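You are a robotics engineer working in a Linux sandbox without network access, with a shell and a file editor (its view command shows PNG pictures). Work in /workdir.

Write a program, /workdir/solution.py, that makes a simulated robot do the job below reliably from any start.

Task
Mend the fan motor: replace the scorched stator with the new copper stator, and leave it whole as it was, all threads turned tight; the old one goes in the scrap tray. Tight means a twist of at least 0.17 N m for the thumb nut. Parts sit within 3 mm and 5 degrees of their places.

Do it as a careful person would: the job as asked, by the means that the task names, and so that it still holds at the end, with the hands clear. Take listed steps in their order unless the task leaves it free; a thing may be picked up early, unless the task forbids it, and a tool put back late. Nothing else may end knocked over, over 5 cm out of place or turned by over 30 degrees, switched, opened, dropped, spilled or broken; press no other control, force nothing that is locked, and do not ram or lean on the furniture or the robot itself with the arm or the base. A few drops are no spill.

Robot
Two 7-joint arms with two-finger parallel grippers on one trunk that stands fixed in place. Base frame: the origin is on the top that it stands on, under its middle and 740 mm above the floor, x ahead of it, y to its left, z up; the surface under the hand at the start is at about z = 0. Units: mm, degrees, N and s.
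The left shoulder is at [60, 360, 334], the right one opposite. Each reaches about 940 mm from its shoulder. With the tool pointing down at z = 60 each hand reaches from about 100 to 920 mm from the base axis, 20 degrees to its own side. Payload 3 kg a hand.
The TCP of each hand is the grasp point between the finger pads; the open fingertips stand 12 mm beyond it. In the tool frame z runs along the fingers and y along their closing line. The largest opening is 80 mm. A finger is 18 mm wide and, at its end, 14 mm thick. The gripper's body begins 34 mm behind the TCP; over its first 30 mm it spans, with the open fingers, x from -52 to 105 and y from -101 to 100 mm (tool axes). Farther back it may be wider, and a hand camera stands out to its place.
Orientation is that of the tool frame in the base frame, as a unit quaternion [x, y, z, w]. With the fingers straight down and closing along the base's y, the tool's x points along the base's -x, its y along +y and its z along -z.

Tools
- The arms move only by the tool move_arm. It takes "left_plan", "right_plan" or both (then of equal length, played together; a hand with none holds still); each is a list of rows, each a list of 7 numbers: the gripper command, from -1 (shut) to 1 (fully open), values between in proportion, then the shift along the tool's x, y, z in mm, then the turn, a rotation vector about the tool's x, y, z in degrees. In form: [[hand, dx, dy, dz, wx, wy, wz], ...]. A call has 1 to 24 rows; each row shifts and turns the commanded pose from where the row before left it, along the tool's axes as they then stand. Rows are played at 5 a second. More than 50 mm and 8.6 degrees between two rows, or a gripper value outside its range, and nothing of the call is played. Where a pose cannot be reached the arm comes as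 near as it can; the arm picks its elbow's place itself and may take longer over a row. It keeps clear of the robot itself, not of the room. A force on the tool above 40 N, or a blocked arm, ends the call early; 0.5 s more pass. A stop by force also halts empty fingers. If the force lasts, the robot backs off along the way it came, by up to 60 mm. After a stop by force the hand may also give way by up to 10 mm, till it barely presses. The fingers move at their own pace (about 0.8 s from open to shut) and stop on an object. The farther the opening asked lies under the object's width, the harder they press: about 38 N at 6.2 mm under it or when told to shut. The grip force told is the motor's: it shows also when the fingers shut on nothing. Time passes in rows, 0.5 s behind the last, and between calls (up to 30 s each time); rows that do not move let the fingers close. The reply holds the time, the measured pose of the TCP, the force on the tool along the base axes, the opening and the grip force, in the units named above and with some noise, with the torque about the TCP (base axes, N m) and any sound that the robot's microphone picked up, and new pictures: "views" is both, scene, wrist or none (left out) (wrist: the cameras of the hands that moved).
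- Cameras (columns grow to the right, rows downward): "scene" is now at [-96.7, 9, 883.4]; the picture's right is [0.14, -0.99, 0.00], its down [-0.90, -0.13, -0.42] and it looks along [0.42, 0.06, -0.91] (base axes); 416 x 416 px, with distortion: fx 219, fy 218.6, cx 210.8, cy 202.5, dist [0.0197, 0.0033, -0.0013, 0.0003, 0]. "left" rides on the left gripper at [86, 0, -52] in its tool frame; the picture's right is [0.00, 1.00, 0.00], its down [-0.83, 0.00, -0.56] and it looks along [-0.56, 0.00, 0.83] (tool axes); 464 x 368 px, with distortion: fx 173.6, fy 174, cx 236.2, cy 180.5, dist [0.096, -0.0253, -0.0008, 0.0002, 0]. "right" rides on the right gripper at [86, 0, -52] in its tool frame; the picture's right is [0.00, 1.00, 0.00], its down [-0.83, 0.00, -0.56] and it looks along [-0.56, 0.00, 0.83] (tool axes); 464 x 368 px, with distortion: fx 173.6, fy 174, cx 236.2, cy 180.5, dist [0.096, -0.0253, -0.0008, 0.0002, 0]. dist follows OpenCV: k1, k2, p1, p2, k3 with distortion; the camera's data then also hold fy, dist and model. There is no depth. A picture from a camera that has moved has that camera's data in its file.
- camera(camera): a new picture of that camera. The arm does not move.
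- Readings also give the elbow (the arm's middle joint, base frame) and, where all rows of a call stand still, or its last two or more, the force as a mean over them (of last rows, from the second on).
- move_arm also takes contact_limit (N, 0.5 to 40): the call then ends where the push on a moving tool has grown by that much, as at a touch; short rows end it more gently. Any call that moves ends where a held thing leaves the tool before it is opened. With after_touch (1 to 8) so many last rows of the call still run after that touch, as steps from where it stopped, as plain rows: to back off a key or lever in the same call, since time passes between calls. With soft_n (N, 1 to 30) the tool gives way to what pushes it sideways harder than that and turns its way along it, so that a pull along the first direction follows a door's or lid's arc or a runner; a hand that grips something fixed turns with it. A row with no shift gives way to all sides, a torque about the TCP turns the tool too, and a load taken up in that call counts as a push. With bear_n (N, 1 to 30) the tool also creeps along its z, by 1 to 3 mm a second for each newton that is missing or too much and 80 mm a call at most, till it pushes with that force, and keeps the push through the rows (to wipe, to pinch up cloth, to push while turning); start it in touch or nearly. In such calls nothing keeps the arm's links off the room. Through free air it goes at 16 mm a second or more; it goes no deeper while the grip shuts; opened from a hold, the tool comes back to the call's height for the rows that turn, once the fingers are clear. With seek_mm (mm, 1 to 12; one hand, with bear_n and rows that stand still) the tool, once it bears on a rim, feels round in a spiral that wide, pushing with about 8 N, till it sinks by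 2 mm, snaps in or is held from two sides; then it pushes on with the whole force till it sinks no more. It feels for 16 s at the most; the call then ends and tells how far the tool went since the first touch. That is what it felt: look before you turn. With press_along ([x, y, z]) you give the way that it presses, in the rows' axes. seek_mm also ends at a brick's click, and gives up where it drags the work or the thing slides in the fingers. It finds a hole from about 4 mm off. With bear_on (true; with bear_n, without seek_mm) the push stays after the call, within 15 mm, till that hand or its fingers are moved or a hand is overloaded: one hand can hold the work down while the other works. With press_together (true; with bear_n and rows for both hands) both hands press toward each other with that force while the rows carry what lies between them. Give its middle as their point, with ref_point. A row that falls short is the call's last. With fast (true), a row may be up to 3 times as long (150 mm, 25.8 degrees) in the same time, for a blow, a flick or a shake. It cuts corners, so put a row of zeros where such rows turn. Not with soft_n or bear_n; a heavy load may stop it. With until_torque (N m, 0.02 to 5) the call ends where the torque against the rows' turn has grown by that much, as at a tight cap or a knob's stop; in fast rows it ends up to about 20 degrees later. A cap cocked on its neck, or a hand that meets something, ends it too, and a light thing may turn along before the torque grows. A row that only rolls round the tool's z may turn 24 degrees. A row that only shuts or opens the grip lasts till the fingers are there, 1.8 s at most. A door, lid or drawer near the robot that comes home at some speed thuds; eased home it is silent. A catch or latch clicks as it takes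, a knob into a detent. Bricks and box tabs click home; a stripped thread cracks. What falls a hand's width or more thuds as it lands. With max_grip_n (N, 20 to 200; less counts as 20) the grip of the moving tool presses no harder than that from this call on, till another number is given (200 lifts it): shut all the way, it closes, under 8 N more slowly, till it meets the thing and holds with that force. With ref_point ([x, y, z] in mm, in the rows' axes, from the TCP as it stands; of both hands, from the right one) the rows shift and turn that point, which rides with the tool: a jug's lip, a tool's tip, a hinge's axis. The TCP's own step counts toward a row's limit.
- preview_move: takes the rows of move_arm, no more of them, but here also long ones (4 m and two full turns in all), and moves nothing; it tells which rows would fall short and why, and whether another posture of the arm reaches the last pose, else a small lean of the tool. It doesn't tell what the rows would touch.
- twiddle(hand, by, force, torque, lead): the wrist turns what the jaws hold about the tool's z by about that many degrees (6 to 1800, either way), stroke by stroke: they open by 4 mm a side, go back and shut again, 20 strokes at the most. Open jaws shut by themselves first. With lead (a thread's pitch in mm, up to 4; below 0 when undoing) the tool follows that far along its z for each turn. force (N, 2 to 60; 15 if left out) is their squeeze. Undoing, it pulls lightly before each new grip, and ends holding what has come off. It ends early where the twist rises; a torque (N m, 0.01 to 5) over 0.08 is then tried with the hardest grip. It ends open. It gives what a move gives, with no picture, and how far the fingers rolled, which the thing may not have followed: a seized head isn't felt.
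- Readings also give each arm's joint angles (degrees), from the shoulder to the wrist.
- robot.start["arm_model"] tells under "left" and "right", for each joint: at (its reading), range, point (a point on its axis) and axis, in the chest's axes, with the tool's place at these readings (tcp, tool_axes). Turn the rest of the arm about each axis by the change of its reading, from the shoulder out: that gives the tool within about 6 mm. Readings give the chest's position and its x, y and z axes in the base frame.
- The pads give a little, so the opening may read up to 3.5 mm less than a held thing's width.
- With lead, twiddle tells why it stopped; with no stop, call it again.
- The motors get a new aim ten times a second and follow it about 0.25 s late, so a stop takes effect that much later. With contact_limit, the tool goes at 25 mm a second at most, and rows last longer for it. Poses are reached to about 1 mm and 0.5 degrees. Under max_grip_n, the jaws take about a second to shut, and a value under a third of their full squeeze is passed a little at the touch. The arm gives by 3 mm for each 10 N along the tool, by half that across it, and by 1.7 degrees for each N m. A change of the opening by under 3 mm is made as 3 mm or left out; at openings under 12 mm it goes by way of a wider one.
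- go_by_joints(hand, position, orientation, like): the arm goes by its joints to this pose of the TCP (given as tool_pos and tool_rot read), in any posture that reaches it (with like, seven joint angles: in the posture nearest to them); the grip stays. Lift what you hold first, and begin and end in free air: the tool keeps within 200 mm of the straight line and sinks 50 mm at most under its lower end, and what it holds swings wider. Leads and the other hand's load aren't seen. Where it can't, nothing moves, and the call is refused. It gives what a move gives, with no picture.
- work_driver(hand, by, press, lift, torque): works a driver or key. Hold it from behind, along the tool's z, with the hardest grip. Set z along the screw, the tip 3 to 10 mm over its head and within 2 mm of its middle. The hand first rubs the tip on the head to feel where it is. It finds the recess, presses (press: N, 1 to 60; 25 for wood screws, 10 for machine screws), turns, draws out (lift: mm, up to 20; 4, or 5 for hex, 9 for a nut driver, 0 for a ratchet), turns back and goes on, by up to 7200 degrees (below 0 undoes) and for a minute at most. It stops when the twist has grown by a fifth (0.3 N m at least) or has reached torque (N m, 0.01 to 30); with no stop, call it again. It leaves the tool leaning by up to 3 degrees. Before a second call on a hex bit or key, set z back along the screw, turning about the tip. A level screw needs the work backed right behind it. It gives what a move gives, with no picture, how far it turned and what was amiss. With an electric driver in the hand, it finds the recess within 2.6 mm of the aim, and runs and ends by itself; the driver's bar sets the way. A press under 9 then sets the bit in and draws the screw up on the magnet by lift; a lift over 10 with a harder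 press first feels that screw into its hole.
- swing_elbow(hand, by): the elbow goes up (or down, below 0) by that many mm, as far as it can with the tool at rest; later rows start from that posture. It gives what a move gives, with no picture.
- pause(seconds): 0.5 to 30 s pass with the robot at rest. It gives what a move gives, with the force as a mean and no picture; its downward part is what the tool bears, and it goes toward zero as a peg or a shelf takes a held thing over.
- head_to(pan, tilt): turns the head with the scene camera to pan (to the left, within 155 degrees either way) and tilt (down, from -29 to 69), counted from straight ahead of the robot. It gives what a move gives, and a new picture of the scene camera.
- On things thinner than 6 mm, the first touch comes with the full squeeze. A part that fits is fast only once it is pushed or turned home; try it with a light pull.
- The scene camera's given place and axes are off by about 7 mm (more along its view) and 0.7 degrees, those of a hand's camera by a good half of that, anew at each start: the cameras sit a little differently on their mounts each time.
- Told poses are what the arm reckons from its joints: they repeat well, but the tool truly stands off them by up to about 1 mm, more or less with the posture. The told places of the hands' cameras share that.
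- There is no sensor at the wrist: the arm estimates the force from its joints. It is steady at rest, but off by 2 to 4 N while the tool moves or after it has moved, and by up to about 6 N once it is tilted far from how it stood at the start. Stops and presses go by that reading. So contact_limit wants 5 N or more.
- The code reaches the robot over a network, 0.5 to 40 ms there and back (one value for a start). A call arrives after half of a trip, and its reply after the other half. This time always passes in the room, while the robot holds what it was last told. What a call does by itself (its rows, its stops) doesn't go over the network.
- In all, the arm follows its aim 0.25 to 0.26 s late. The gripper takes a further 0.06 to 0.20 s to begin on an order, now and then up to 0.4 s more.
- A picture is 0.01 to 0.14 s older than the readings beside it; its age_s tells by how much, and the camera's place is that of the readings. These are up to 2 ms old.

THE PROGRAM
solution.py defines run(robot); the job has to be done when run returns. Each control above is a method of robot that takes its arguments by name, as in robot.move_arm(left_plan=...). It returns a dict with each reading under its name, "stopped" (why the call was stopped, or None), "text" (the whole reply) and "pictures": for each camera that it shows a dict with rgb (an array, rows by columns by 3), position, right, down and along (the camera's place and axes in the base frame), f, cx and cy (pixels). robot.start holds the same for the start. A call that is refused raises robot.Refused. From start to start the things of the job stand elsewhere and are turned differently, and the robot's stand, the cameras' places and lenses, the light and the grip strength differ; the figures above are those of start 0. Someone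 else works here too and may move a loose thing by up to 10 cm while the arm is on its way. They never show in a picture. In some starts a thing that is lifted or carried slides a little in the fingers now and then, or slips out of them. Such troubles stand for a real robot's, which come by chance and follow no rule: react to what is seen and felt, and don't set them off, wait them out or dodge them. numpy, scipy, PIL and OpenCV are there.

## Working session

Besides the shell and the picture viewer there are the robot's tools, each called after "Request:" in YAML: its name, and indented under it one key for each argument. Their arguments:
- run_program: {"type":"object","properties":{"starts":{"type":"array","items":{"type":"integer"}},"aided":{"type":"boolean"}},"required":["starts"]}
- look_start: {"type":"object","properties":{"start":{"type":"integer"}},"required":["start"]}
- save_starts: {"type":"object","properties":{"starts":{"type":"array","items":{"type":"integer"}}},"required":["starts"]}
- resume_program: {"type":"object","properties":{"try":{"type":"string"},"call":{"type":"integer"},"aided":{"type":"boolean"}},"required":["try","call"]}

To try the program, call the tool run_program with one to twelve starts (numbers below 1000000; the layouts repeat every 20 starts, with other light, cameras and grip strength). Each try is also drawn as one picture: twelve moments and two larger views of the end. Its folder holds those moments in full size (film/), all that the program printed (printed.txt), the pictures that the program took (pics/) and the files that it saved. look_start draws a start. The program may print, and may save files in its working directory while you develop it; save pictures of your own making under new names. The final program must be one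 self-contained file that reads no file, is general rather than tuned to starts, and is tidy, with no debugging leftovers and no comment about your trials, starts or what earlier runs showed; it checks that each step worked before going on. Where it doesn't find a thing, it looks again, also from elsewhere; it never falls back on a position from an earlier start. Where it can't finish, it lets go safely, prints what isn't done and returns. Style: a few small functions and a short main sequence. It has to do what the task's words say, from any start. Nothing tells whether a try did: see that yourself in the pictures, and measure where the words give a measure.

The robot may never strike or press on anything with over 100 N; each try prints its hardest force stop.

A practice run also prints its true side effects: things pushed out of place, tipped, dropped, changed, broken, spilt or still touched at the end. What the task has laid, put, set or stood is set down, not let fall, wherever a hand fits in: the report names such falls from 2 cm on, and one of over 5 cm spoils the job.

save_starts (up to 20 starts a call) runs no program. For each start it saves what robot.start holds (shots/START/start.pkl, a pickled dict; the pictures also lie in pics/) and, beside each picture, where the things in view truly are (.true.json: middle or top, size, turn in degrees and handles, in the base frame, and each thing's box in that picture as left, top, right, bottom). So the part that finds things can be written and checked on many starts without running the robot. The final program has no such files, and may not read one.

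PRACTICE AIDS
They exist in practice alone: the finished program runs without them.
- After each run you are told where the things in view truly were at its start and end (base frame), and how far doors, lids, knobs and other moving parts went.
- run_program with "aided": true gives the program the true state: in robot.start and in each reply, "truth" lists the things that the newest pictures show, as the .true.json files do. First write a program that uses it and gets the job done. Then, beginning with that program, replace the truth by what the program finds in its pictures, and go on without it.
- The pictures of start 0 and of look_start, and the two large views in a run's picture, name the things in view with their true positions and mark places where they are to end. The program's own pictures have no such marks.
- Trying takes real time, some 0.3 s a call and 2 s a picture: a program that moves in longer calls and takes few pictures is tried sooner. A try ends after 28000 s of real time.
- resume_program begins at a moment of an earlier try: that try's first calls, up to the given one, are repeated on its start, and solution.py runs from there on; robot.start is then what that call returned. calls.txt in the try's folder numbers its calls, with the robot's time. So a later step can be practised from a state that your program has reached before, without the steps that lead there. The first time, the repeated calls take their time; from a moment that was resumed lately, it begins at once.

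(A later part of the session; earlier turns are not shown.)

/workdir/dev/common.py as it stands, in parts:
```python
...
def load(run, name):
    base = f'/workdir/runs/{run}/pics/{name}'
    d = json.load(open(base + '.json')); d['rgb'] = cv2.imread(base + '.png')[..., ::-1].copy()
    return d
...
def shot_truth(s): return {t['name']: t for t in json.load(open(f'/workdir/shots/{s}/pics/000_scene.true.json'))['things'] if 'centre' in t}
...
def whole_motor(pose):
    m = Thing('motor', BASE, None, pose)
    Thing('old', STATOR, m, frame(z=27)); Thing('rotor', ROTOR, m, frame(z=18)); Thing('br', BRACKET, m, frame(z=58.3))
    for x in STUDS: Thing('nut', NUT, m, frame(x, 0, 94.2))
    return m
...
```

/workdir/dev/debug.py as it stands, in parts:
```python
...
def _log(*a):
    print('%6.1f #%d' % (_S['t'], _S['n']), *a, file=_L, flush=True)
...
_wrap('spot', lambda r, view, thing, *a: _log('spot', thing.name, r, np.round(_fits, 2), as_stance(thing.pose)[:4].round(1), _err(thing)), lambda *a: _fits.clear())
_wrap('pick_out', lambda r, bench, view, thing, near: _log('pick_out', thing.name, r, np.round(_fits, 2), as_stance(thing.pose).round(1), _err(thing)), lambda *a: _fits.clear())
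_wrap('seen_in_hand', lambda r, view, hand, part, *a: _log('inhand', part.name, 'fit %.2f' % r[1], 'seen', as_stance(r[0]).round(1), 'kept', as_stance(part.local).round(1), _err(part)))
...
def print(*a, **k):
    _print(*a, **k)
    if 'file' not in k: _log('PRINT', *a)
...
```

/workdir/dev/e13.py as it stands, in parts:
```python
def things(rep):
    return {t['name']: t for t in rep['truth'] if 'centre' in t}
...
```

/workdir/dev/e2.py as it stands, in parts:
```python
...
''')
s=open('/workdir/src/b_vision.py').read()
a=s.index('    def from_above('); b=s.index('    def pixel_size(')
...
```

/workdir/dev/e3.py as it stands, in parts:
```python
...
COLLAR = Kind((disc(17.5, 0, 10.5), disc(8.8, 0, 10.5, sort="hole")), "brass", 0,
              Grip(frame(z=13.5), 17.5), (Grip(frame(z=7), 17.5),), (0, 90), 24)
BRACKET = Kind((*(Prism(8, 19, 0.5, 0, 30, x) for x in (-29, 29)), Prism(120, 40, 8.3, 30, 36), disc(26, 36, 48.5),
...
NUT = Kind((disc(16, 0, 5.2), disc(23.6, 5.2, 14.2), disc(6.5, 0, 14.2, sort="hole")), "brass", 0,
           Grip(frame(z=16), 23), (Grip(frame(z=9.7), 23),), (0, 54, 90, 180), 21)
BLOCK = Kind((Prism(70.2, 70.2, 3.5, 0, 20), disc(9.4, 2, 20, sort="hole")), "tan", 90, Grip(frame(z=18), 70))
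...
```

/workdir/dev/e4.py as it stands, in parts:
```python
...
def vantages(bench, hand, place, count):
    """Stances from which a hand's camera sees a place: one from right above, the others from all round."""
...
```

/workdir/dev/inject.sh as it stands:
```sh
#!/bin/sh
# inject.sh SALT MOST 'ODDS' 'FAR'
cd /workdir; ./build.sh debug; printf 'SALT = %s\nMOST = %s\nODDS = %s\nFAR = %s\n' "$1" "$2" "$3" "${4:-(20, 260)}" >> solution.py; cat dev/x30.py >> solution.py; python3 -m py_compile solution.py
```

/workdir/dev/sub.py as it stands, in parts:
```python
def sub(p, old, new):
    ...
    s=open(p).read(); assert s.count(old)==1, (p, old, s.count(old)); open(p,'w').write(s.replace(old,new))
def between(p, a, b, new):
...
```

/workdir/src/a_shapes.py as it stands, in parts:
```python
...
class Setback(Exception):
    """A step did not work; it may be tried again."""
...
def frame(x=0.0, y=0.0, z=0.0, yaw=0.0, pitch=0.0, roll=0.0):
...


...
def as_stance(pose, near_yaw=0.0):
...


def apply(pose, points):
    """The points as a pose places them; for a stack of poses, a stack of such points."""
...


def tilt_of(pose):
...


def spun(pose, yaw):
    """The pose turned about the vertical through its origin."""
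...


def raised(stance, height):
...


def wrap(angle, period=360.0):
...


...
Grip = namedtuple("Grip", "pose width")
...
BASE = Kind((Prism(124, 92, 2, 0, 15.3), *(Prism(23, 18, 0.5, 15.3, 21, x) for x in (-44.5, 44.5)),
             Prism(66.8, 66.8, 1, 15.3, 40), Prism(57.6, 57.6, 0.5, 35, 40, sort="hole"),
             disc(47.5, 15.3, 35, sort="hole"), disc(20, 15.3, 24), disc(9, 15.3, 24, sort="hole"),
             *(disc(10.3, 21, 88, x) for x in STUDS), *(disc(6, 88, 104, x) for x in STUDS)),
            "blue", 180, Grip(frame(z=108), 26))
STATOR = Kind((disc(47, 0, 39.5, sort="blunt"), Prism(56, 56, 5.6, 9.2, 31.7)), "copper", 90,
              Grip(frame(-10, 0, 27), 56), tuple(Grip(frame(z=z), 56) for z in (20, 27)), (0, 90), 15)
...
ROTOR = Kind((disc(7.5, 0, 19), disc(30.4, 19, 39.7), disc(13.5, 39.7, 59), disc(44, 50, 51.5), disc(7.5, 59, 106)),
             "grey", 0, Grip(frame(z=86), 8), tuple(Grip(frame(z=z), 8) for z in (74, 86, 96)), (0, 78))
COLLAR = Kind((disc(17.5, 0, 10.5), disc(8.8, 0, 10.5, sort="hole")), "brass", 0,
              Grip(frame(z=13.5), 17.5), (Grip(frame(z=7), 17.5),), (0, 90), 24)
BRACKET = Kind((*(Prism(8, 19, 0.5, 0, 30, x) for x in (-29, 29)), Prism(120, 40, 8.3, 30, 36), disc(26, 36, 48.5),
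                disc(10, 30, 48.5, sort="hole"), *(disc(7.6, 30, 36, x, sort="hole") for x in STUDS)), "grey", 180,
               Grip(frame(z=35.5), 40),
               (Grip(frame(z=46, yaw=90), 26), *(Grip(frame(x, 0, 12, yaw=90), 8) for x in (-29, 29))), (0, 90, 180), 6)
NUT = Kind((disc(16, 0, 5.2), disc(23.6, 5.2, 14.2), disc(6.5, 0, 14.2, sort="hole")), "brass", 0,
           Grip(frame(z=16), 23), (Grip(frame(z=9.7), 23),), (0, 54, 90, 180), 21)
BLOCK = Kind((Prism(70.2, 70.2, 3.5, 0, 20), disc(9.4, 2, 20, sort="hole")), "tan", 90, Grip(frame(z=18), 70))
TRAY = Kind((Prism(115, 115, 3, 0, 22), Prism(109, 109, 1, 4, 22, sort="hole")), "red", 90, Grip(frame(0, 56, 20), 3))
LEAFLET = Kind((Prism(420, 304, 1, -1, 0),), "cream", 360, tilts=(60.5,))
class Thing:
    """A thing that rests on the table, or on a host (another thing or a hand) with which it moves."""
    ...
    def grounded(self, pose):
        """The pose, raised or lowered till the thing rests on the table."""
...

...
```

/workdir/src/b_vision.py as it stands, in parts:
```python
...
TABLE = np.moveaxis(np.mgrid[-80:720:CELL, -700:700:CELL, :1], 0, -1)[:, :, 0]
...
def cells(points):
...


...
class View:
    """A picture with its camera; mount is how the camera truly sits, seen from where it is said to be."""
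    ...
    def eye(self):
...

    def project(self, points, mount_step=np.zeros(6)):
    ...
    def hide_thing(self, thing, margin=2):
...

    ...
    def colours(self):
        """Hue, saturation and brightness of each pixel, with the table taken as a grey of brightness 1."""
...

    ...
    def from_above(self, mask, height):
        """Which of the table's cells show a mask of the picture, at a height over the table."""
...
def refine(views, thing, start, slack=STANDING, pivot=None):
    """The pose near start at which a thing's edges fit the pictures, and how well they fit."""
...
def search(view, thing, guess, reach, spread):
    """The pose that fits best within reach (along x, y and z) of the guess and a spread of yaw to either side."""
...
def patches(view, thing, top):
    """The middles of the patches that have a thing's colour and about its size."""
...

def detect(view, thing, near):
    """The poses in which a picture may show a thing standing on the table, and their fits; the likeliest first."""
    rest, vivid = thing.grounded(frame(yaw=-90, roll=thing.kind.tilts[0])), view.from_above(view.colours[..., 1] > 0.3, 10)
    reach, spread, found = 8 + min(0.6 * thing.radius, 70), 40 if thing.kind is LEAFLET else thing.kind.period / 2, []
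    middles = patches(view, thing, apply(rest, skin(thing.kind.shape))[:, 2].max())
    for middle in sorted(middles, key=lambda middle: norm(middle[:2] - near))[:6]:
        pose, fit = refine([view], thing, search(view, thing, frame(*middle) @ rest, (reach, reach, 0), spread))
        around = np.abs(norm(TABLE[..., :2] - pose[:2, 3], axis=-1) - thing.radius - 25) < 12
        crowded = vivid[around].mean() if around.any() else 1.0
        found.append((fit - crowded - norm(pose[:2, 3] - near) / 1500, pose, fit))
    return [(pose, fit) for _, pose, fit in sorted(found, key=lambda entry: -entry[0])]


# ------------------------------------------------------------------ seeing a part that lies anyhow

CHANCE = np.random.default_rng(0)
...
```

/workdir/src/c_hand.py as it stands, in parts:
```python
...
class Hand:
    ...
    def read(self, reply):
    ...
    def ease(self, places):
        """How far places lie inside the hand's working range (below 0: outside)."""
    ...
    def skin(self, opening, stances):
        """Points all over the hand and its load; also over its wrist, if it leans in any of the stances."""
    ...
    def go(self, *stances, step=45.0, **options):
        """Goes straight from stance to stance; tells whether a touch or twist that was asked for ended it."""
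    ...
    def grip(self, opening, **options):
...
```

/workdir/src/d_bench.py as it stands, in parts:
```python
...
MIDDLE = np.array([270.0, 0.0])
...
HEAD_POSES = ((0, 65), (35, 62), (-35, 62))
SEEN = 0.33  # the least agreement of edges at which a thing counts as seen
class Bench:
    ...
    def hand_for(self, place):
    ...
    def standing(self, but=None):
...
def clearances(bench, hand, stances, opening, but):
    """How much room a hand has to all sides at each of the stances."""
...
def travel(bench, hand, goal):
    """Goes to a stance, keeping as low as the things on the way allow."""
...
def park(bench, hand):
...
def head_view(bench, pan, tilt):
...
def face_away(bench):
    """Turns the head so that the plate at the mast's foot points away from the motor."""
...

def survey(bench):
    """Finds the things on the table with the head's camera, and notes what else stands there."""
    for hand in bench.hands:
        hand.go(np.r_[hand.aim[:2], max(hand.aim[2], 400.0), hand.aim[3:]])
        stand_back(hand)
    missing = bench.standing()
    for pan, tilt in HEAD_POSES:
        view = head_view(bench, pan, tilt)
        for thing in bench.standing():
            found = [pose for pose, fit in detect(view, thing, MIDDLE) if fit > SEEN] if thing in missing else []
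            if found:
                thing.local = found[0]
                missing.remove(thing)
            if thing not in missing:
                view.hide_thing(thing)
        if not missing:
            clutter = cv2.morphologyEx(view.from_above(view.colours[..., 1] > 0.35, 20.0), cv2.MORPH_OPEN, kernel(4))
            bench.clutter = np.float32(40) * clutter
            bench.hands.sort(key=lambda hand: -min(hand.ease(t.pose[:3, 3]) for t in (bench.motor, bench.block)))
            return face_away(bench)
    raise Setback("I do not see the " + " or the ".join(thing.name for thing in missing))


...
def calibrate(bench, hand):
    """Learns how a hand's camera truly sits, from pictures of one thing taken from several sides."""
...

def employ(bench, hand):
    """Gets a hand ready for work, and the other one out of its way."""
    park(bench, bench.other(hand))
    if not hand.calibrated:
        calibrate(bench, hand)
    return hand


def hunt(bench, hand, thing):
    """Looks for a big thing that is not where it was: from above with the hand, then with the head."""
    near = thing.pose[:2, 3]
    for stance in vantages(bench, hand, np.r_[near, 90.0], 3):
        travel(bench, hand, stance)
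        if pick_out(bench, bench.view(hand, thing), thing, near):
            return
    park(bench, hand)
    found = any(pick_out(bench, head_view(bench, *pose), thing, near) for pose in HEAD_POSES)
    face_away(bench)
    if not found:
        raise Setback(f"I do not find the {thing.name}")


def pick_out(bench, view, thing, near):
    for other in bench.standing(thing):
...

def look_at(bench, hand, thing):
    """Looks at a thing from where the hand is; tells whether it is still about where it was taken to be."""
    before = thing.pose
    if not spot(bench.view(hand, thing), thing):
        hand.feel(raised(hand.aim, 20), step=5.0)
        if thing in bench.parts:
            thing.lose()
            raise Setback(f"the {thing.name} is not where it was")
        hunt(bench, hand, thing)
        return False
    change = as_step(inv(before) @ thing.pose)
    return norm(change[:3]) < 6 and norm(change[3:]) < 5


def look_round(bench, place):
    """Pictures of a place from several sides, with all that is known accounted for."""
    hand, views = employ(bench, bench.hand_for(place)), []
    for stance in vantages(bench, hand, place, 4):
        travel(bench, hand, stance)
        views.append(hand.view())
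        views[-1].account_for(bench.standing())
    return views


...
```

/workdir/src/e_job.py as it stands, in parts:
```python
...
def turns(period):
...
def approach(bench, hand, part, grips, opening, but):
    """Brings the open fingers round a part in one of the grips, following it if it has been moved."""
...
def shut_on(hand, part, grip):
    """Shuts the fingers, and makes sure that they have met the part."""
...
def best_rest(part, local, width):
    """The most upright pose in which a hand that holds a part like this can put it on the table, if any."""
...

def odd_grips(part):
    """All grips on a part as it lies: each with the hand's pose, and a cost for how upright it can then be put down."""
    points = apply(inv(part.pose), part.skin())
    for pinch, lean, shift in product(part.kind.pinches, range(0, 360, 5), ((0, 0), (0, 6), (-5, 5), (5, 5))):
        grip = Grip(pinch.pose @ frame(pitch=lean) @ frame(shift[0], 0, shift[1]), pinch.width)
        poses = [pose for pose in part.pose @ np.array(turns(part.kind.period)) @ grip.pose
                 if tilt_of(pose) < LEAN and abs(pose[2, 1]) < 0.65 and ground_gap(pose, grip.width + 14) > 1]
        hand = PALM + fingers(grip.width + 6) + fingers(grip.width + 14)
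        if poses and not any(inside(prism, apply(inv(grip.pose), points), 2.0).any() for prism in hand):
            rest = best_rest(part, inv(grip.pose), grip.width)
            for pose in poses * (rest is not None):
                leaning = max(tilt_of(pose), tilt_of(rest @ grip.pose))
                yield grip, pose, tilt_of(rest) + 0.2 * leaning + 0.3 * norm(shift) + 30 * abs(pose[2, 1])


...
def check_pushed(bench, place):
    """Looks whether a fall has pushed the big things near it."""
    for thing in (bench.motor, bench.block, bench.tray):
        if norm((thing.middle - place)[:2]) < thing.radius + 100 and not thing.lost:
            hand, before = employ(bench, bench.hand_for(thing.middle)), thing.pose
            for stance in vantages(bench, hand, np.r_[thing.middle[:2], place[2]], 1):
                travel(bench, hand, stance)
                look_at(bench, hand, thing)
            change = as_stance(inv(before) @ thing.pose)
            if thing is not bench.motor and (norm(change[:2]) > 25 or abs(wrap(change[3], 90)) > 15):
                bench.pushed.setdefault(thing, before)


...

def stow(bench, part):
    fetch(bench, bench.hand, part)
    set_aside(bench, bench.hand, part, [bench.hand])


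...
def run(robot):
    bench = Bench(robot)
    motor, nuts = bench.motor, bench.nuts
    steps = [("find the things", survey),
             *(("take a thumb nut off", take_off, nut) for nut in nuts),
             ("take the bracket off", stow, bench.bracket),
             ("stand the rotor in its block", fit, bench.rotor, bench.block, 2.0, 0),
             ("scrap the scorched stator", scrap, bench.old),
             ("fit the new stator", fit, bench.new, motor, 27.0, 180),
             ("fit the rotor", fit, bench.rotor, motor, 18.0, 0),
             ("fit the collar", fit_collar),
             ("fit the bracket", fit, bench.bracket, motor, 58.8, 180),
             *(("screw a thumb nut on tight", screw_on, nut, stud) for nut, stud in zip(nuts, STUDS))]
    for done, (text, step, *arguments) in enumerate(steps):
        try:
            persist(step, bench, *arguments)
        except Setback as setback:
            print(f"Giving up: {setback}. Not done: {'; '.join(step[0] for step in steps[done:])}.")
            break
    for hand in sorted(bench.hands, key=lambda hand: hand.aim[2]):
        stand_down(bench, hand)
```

```bash
cd /workdir/dev && cat > p5.py <<'E'
from common import *
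for f in ('c_hand', 'd_bench', 'e_job'): exec(compile(open(f'/workdir/src/{f}.py').read(), f, 'exec'))
for name, kind in (('nut', NUT), ('collar', COLLAR), ('rotor', ROTOR), ('bracket', BRACKET), ('stator', STATOR)):
    for tilt in kind.tilts:
        t0 = time.time(); part = Thing(name, kind); part.local = part.grounded(frame(300, 0, roll=tilt))
        o = sorted(odd_grips(part), key=lambda o: o[2])
        if not o: print(name, tilt, 'none'); continue
        g, pose, cost = o[0]; rest = best_rest(part, inv(g.pose), g.width)
        print(name, tilt, len(o), 'w', g.width, 'tcp', g.pose[:3, 3].round(1), 'pick', as_stance(pose).round()[2:], 'put', as_stance(rest @ g.pose).round()[2:], 'rest', tilt_of(rest).round(), 'cost %.0f' % cost, '%.1fs' % (time.time() - t0))
for run in sorted(glob.glob('/workdir/runs/02[78]_start*'))[:18]:
    s = int(run.split('start')[1]); tr = shot_truth(s)
    f = sorted(glob.glob(run + '/pics/*_scene.png'))[1]
    view = View(load(run.split('/')[-1], f.split('/')[-1][:-4])); out = []
    for n, k, tn in (('leaflet', LEAFLET, 'fan motor leaflet'), ('tray', TRAY, 'scrap tray'), ('motor', BASE, 'motor base'), ('block', BLOCK, 'rotor block'), ('new', STATOR, 'copper stator')):
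        th = whole_motor(np.eye(4)) if k is BASE else Thing(n, k)
        found = [(p, fit) for p, fit in detect(view, th, MIDDLE) if fit > SEEN]
        if found:
            th.local = found[0][0]; view.hide_thing(th)
            out.append('%s %.0f/%.2f' % (n, norm(th.pose[:2, 3] - tr[tn]['centre'][:2]) if tn in tr else -1, found[0][1]))
        else: out.append(n + ' MISSING')
    print(s, *out)
E
python3 p5.py
```

```text
nut 0 576 w 23 tcp [ 0.   0.  15.7] pick [16.  0.  0.  0.] put [16.  0.  0.  0.] rest 0.0 cost 2 0.2s
nut 54 73 w 23 tcp [-2.1  0.  15.3] pick [ 17. -90.  34.   0.] put [ 15.   0. -20.   0.] rest 0.0 cost 9 0.2s
nut 90 72 w 23 tcp [-7.   0.  10.3] pick [ 19. -90.  50.  -0.] put [ 14.   0. -22.   0.] rest 18.0 cost 30 0.2s
nut 180 none
collar 0 none
collar 90 18 w 17.5 tcp [5.9 0.  8. ] pick [ 14.  90. -10.   0.] put [17.  0. 14.  0.] rest 66.0 cost 71 0.2s
rotor 0 6576 w 8 tcp [ 0.  0. 74.] pick [74.  0.  0.  0.] put [74.  0.  0.  0.] rest 0.0 cost 0 0.8s
rotor 78 1307 w 8 tcp [ 0.  0. 86.] pick [ 29. -90.  38.   0.] put [ 86.   0. -40.   0.] rest 0.0 cost 8 0.8s
bracket 0 44 w 26 tcp [ 0.  0. 52.] pick [52. 90.  0.  0.] put [52.  0.  0.  0.] rest 0.0 cost 2 0.1s
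bracket 90 180 w 26 tcp [-0.  -0.  53.1] pick [ 20. -90.  45.   0.] put [ 53.   0. -42.  -0.] rest 3.0 cost 14 0.3s
bracket 180 308 w 8 tcp [-29.    3.4   7.1] pick [ 41.  90. -35.   0.] put [23.  0. 55.  0.] rest 90.0 cost 103 0.3s
stator 0 552 w 56 tcp [ 0.  0. 20.] pick [20.  0.  0.  0.] put [20.  0.  0.  0.] rest 0.0 cost 0 0.2s
stator 90 282 w 56 tcp [-3.   0.  32.2] pick [ 31. -90.  60.  -0.] put [ 32.   0. -30.   0.] rest 0.0 cost 14 0.3s
0 leaflet 46/0.94 tray 22/0.90 motor 23/0.62 block 26/0.83 new 25/0.53
1 leaflet 15/0.85 tray -1/0.90 motor 8/0.41 block 14/0.79 new 9/0.40
3 leaflet 25/0.92 tray -1/0.87 motor 3/0.45 block 6/0.80 new 11/0.50
5 leaflet 14/0.83 tray 8/0.87 motor 9/0.50 block 16/0.77 new 26/0.41
6 leaflet 22/0.96 tray -1/0.88 motor 3/0.42 block 3/0.75 new 713/0.39
7 leaflet 20/0.97 tray -1/0.89 motor 5/0.62 block 5/0.84 new 12/0.40
8 leaflet 15/0.88 tray 14/0.90 motor 11/0.54 block 16/0.76 new 7/0.59
9 leaflet 25/0.97 tray 4/0.87 motor 4/0.45 block 6/0.83 new 2/0.62
0 leaflet 46/0.94 tray 22/0.89 motor 23/0.62 block 26/0.83 new 25/0.50
10 leaflet 20/0.87 tray 5/0.88 motor 7/0.58 block 9/0.75 new 16/0.56
11 leaflet 24/0.95 tray -1/0.91 motor 8/0.46 block 10/0.80 new 4/0.42
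12 leaflet 19/0.95 tray 4/0.89 motor 2/0.44 block 3/0.81 new 6/0.51
15 leaflet 3/0.96 tray -1/0.89 motor 13/0.60 block -1/0.84 new 8/0.47
16 leaflet 7/0.82 tray -1/0.88 motor 8/0.43 block 11/0.79 new 10/0.47
18 leaflet 8/0.93 tray -1/0.90 motor 16/0.48 block 20/0.81 new 18/0.63
5 leaflet 16/0.82 tray 8/0.88 motor 9/0.49 block 16/0.77 new 24/0.47
6 leaflet 22/0.96 tray -1/0.88 motor 3/0.42 block 3/0.75 new 713/0.39
8 leaflet 6/0.89 tray 14/0.91 motor 11/0.55 block 16/0.76 new 13/0.60
```

```bash
cd /workdir/dev && cat > e5.py <<'E'
from sub import *
sub('e','''    for pinch, lean, shift in product(part.kind.pinches, range(0, 360, 5), ((0, 0), (0, 6), (-5, 5), (5, 5))):
''','''    for pinch, lean, shift in product(part.kind.pinches, range(0, 360, 5), SHIFTS):
''')
sub('e','''def odd_grips(part):''','''SHIFTS = ((0, 0), (0, 5), (0, 8), (-4, 5), (4, 5), (-4, 8), (4, 8), (-7, 8), (7, 8))  # from a pinch to the hand


def odd_grips(part):''')
sub('a','(Grip(frame(z=7), 17.5),)','(Grip(frame(z=5), 17.5), Grip(frame(z=8), 17.5))')
sub('a','(Grip(frame(z=9.7), 23),)','(Grip(frame(z=8), 23), Grip(frame(z=11), 23))')
E
python3 e5.py; sed -n '1,/^for run/p' p5.py | head -n -1 > p6.py; python3 p6.py | head -6; cat > p7.py <<'E'
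from common import *
for f in ('c_hand', 'd_bench', 'e_job'): exec(compile(open(f'/workdir/src/{f}.py').read(), f, 'exec'))
run='028_start6'; tr=shot_truth(6); print(tr['copper stator'])
f = sorted(glob.glob('/workdir/runs/'+run + '/pics/*_scene.png'))[1]
view = View(load(run, f.split('/')[-1][:-4]))
for n, k in (('leaflet', LEAFLET), ('tray', TRAY), ('motor', BASE), ('block', BLOCK)):
    th = whole_motor(np.eye(4)) if k is BASE else Thing(n, k); th.local = detect(view, th, MIDDLE)[0][0]; view.hide_thing(th)
th=Thing('n',STATOR); print(patches(view, th, 40)); print([(p[:2,3].round(), round(float(f),2)) for p,f in detect(view, th, MIDDLE)])
uv=view.project(np.array([tr['copper stator']['centre']],float))[0].astype(int)
print(view.colours[uv[1]-8:uv[1]+9,uv[0]-8:uv[0]+9,0].round().astype(int)); print((100*view.colours[uv[1]-8:uv[1]+9,uv[0]-8:uv[0]+9,1]).round().astype(int))
E
python3 p7.py
```

```text
nut 0 3408 w 23 tcp [ 0.  0. 16.] pick [16.  0.  0.  0.] put [16.  0.  0.  0.] rest 0.0 cost 2 0.8s
nut 54 640 w 23 tcp [-2.1  0.  15.5] pick [ 17. -90.  29.   0.] put [ 19.   0. -25.   0.] rest 0.0 cost 7 1.0s
nut 90 400 w 23 tcp [-6.3  0.  12.3] pick [ 18. -90.  50.  -0.] put [ 19.   0. -25.   0.] rest 15.0 cost 27 1.0s
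nut 180 672 w 23 tcp [-0.7  0.  -2.6] pick [  17. -180.   45.    0.] put [ 18.   0. -24.   0.] rest 111.0 cost 123 0.8s
collar 0 1152 w 17.5 tcp [ 0.  0. 16.] pick [16.  0.  0.  0.] put [16.  0.  0.  0.] rest 0.0 cost 2 0.7s
collar 90 224 w 17.5 tcp [-10.5   0.    6.6] pick [ 19. -90.  50.  -0.] put [ 14.   0. -22.   0.] rest 18.0 cost 31 0.8s
{'name': 'copper stator', 'centre': [328.0, -43.0, 20.0], 'size': [56.0, 56.0, 40.0], 'yaw': 142.0, 'tilt': 0, 'foot_top_z': [0.0, 40.0], 'box': [216, 199, 229, 212]}
[array([ 323.19455782, -551.47755102,    0.        ]), array([ 320.66666667, -696.53333333,    0.        ]), array([332.29752066, -45.09090909,   0.        ]), array([ 681.6969697 , -687.03030303,    0.        ])]
[(array([324., -29.]), 0.32), (array([ 658., -675.]), 0.39), (array([ 304., -719.]), 0.27), (array([ 336., -578.]), 0.44)]
[[115 143 168 166 114 109 139 142 143 186 176 150 149 157 161 182 182]
 [138 142 157 145 123 136 148 165 185 190 167 152 179 168 143 137  69]
 [ 98 136 139 114 127 135 105  36   4 -13 -18  25   3  79 105 101  56]
 [ 77  82  71  72  80  52  28  18  12   9   8  13   9  34  71  91  69]
 [ 83  83  75  66  55  31  20  16  15  14  13  13  12  19  29  52  53]
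 [137 125 104  75  45  21  17  15  16  14  14  15  14  12   5  11  66]
 [104 112 161 172  25  14  15  16  18  13  12  14  14  10  -2 -18 110]
 [102 109 157 192  -7  11  15  16  18  16  13  13  14  11  -9 252 196]
 [109 135 167 181 -40   5  12  15  15  19  18  17  15  12  -4 235 208]
 [138 141 141 167 -60  -1   9  12  13  17  18  17  16  14  -1 263 217]
 [ 63 122 124 170 258 -17   4  10  13  15  18  17  15  10 -10 282 272]
 [ 43 113 137 193 236 -56 -10   5  11  15  17  17  14   7 268 225 -31]
 [156 124 155 235 259 264 -27  -3  10  13  12   6 -10 271 111  56  24]
 [ 96  69  32 282 272 162 119 -11 -17 -33 298 266 236 259  72  55  37]
 [ 67  47  37  63 100 122 121  72 270 250 238 214 239 -10  23  23  28]
 [ 66  61  55  73  96 100  89  60 214 211 232 226 246  21  40  24   7]
 [ 84  67  39  69  89  69  -1 -10 -33 212 223 227  90  70  99  75  16]]
[[ 1  1  1  1  1  1  1  1  1  1  1  1  1  1  1  1  0]
 [ 1  2  2  2  2  1  1  0  0  1  1  1  1  1  1  1  1]
 [ 1  1  1  1  1  1  1  1  1  1  1  1  1  1  1  1  1]
 [ 1  1  1  1  1  1  3  6  8  8  7  6  4  2  1  1  1]
 [ 1  1  1  1  1  3  8 14 20 19 21 17 11  6  3  1  1]
 [ 1  1  1  1  2  5 13 22 31 28 34 28 18  9  4  2  1]
 [ 2  1  1  1  2  9 23 33 35 30 33 32 22 11  4  1  1]
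 [ 2  1  1  1  2 11 27 34 28 18 21 28 20 12  4  1  1]
 [ 1  1  1  1  2 10 25 32 27 20 22 30 28 16  4  2  3]
 [ 0  1  2  2  1  8 21 30 32 35 35 33 24 14  4  1  2]
 [ 0  1  1  2  2  6 12 21 32 39 36 31 20  9  3  1  1]
 [ 0  2  2  2  2  3  8 14 23 29 26 19 10  4  1  0  1]
 [ 1  1  0  1  2  2  2  6 11 12  9  6  2  0  1  2  2]
 [ 1  1  1  0  1  1  0  2  3  4  2  2  2  0  1  2  1]
 [ 2  2  1  1  1  2  1  1  1  2  3  2  1  1  1  1  1]
 [ 1  1  1  1  1  1  1  1  0  1  1  1  0  1  1  1  2]
 [ 0  1  1  1  1  1  1  1  1  1  1  0  0  0  1  1  2]]
```

```bash
cd /workdir/dev && cat > e6.py <<'E'
from sub import *
between('b','def detect(','# ------------------------------------------------------------------ seeing a part','''def detect(view, thing, near):
    """The likeliest pose in which a picture shows a thing standing on the table by itself, if there is one."""
    rest = thing.grounded(frame(yaw=-90, roll=thing.kind.tilts[0]))
    reach, spread = 8 + min(0.6 * thing.radius, 70), 40 if thing.kind is LEAFLET else thing.kind.period / 2
    vivid, best = view.from_above(view.colours[..., 1] > 0.3, 10), (0.15, None)
    middles = patches(view, thing, apply(rest, skin(thing.kind.shape))[:, 2].max())
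    for middle in sorted(middles, key=lambda middle: norm(middle[:2] - near))[:6]:
        pose, fit = refine([view], thing, search(view, thing, frame(*middle) @ rest, (reach, reach, 0), spread))
        around = np.abs(norm(TABLE[..., :2] - pose[:2, 3], axis=-1) - thing.radius - 25) < 12
        merit = fit - vivid[around].sum() / max(around.sum(), 1) - max(norm(pose[:2, 3] - near) - 150, 0) / 1200
        best = max(best, (merit, pose), key=lambda entry: entry[0])
    return best[1]


''')
E
python3 e6.py; cat > p8.py <<'E'
from common import *
import common
for f in ('c_hand', 'd_bench', 'e_job'): exec(compile(open(f'/workdir/src/{f}.py').read(), f, 'exec'))
src=open('/workdir/src/b_vision.py').read(); src=src[src.index('def detect('):src.index('# ------------------------------------------------------------------ seeing a part')]
exec(src.replace("        best = max(","        M.append(round(float(merit),2))\n        best = max("))
runs={}
for run in sorted(glob.glob('/workdir/runs/0[12]*_start*')):
    s = int(run.split('start')[1])%20
    try: L=[l for l in open(run+'/calls.txt') if 'head_to' in l]
    except: continue
    fs=sorted(glob.glob(run + '/pics/*_scene.png'))
    if L and len(fs)>1:
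        a=json.load(open(fs[1][:-4]+'.json'))['along']
        if abs(a[1])<0.03 and a[2]<-0.88: runs[s]=(run,fs[1])
for s,(run,f) in sorted(runs.items()):
    if s%2!=int(sys.argv[1]): continue
    tr = shot_truth(s)
    view = View(load(run.split('/')[-1], f.split('/')[-1][:-4])); out = []
    for n, k, tn in (('leaflet', LEAFLET, 'fan motor leaflet'), ('tray', TRAY, 'scrap tray'), ('motor', BASE, 'motor base'), ('block', BLOCK, 'rotor block'), ('new', STATOR, 'copper stator')):
        th = whole_motor(np.eye(4)) if k is BASE else Thing(n, k); M=[]
        p = detect(view, th, MIDDLE)
        if p is not None:
            th.local = p; view.hide_thing(th)
        out.append('%s%s %s' % (n[0], (th.pose[:2, 3] - tr[tn]['centre'][:2]).round().astype(int).tolist() if tn in tr and p is not None else '?', sorted(M)[::-1][:2]))
    print(s, *out)
E
(python3 p8.py 0 > /tmp/a0 2>&1 & python3 p8.py 1 > /tmp/a1 2>&1; wait); sort -n /tmp/a0 /tmp/a1 | sed 's/, / /g; s/0\./\./g'
```

```text
0 l[-46 -5] [.79 -.32] t[-22 -5] [.87] m[-22 -8] [.6 .13] b[-24 -8] [.73 -.26] n[-25 1] [.5 -.04]
1 l[-8 12] [.74 -.18] t? [.89] m[6 6] [.4 .09] b[7 12] [.68 -.15] n[5 -7] [.4 -.04]
2 l[-17 -9] [.76 -.47] t? [.77] m[1 -7] [.48 .14] b[2 -7] [.78 -.25] n[1 -3] [.58 .02]
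3 l[-25 -2] [.83 -.24] t? [.81] m[-3 -2] [.44 .05] b[-3 -5] [.74 -.14] n[-8 8] [.5 -.19]
5 l[-5 15] [.59 -.31] t[6 5] [.86] m[3 9] [.49 .12] b[9 13] [.64 -.29] n[7 23] [.47 -.05]
6 l[-22 -3] [.77 -.3] t? [.86] m[-1 -3] [.42 .12] b[-1 -3] [.64 -.35] n[-4 14] [.32 -.13]
7 l[-20 -1] [.79 -.44] t? [.84] m[0 -5] [.6 .12] b[1 -4] [.81 -.52] n[4 11] [.4]
8 l[-2 5] [.7 -.35] t[12 6] [.91] m[9 7] [.54 .15] b[12 10] [.64 -.28] n[11 8] [.6 -.01]
9 l[-25 0] [.8 -.39] t[-4 0] [.81] m[-4 -2] [.45 .09] b[-5 -3] [.78 -.14] n[1 -2] [.62 .05]
10 l[-19 4] [.74 -.31] t[-4 3] [.86] m[-6 4] [.57 .1] b[1 9] [.63 -.4] n[-6 14] [.56 -.04]
11 l[-24 6] [.8 -.04] t? [.88] m[-5 6] [.43 .09] b[-4 9] [.65 -.19] n[-3 -2] [.42 .08]
12 l[-18 6] [.69 -.29] t[4 -1] [.87] m[1 1] [.43 .1] b[-2 2] [.7 -.34] n[-5 -1] [.41 -.04]
15 l[-3 -2] [.7 -.2] t? [.89] m[12 -5] [.58 .13] b? [.8 -.05] n[2 -7] [.46]
16 l[-7 -1] [.57 -.29] t? [.88] m[7 -4] [.39 .1] b[10 -2] [.68 -.36] n[9 4] [.41 -.07]
18 l[-2 -8] [.66 -.21] t? [.9] m[14 -9] [.48 .09] b[16 -11] [.62 -.14] n[15 -11] [.61 -.0]
19 l[-22 1] [.87] t? [.9] m[0 -1] [.51 .02] b[-2 -1] [.68 -.28] n[4 2] [.67 -.24]
```

```bash
cd /workdir/dev && cat > e7.py <<'E'
from sub import *
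sub('b','(0.15, None)','(0.22, None)')
sub('d','''            found = [pose for pose, fit in detect(view, thing, MIDDLE) if fit > SEEN] if thing in missing else []
            if found:
                thing.local = found[0]
                missing.remove(thing)
''','''            if thing in missing and pick_out(view, thing, MIDDLE):
                missing.remove(thing)
''')
sub('d','''def survey(bench):''','''def pick_out(view, thing, near, others=()):
    """Looks for a thing anywhere in a picture; tells whether it was seen."""
    for other in others:
        view.hide_thing(other, 0)
    pose = detect(view, thing, near)
    if pose is not None:
        thing.local = pose
    return pose is not None


def survey(bench):''')
between('d','def employ(','def look_at(','''def hunt(bench, hand, thing):
    """Looks for a big thing that is not where it was: from above with the hand, then with the head."""
    near, others = thing.pose[:2, 3], bench.standing(thing)
    for stance in vantages(bench, hand, np.r_[near, 90.0], 3):
        travel(bench, hand, stance)
        if pick_out(hand.view(), thing, near, others + hand.riders):
            return
    park(bench, hand)
    found = any(pick_out(head_view(bench, *pose), thing, near, others) for pose in HEAD_POSES)
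    face_away(bench)
    if not found:
        raise Setback(f"I do not find the {thing.name}")


''')
sub('d','''def look_round(''','''def inspect(bench, hand, thing, height=0.0):
    for stance in vantages(bench, hand, np.r_[thing.middle[:2], height], 1):
        travel(bench, hand, stance)
        look_at(bench, hand, thing)


def employ(bench, hand):
    """Gets the other hand out of the way; a hand that is new to the work first has a close look at its things."""
    park(bench, bench.other(hand))
    if not hand.calibrated:
        calibrate(bench, hand)
        for thing in (bench.motor, bench.block, bench.new, bench.tray):
            if thing in bench.standing() and bench.hand_for(thing.middle) is hand:
                inspect(bench, hand, thing, thing.skin()[:, 2].max() - 30)
    return hand


def look_round(''')
sub('e','''            hand, before = employ(bench, bench.hand_for(thing.middle)), thing.pose
            for stance in vantages(bench, hand, np.r_[thing.middle[:2], place[2]], 1):
                travel(bench, hand, stance)
                look_at(bench, hand, thing)
''','''            before = thing.pose
            inspect(bench, employ(bench, bench.hand_for(thing.middle)), thing, place[2])
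''')
sub('e','''def stow(bench, part):''','''def make_room(bench):
    """Moves the motor a little if it stands too near the robot's body for the hand to get at its parts."""
    hand, motor = employ(bench, bench.hand), bench.motor

    def room(pose):
        stances = [as_stance(pose @ turn @ bench.old.local @ STATOR.grip.pose) for turn in turns(180)]
        return clearances(bench, hand, stances, 80.0, motor).max()

    if room(motor.pose) < 8:
        heights, base = bench.heights(10, motor), skin(BASE.shape)
        places = [frame(*40 * way[:3, 0]) @ spun(motor.pose, yaw) for way in turns(30) for yaw in (-20, 0, 20)]
        place = max(places, key=lambda pose: room(pose) + hand.ease(pose[:3, 3]) - heights[cells(apply(pose, base))].max())
        grips = [frame(yaw=yaw) @ BASE.grip.pose for yaw in range(0, 360, 15) if abs(wrap(yaw, 180)) < 65]
        approach(bench, hand, motor, grips, 42.0, motor)
        shut_on(hand, motor, BASE.grip)
        goal = as_stance(place @ inv(motor.pose) @ hand.pose, hand.aim[3])
        hand.go(raised(hand.aim, 8), raised(goal, 8), goal, step=3.0)
        motor.local = place
        hand.grip(42.0)
        hand.go(raised(hand.aim, 45), step=15.0)
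        look_at(bench, hand, motor)


def stow(bench, part):''')
sub('e','''    steps = [("find the things", survey),
''','''    steps = [("find the things", survey),
             ("make room at the motor", make_room),
''')
sub('g',"lambda r, bench, view, thing, near: _log('pick_out'","lambda r, view, thing, *a: _log('pick_out'")
E
python3 e7.py; cd ..; dev/inject.sh 1 3 "{'thumb nut':0.3,'bracket':0.5,'rotor':0.5,'scorched stator':0.4,'new stator':0.4}"
```

```text
1575 solution.py
```

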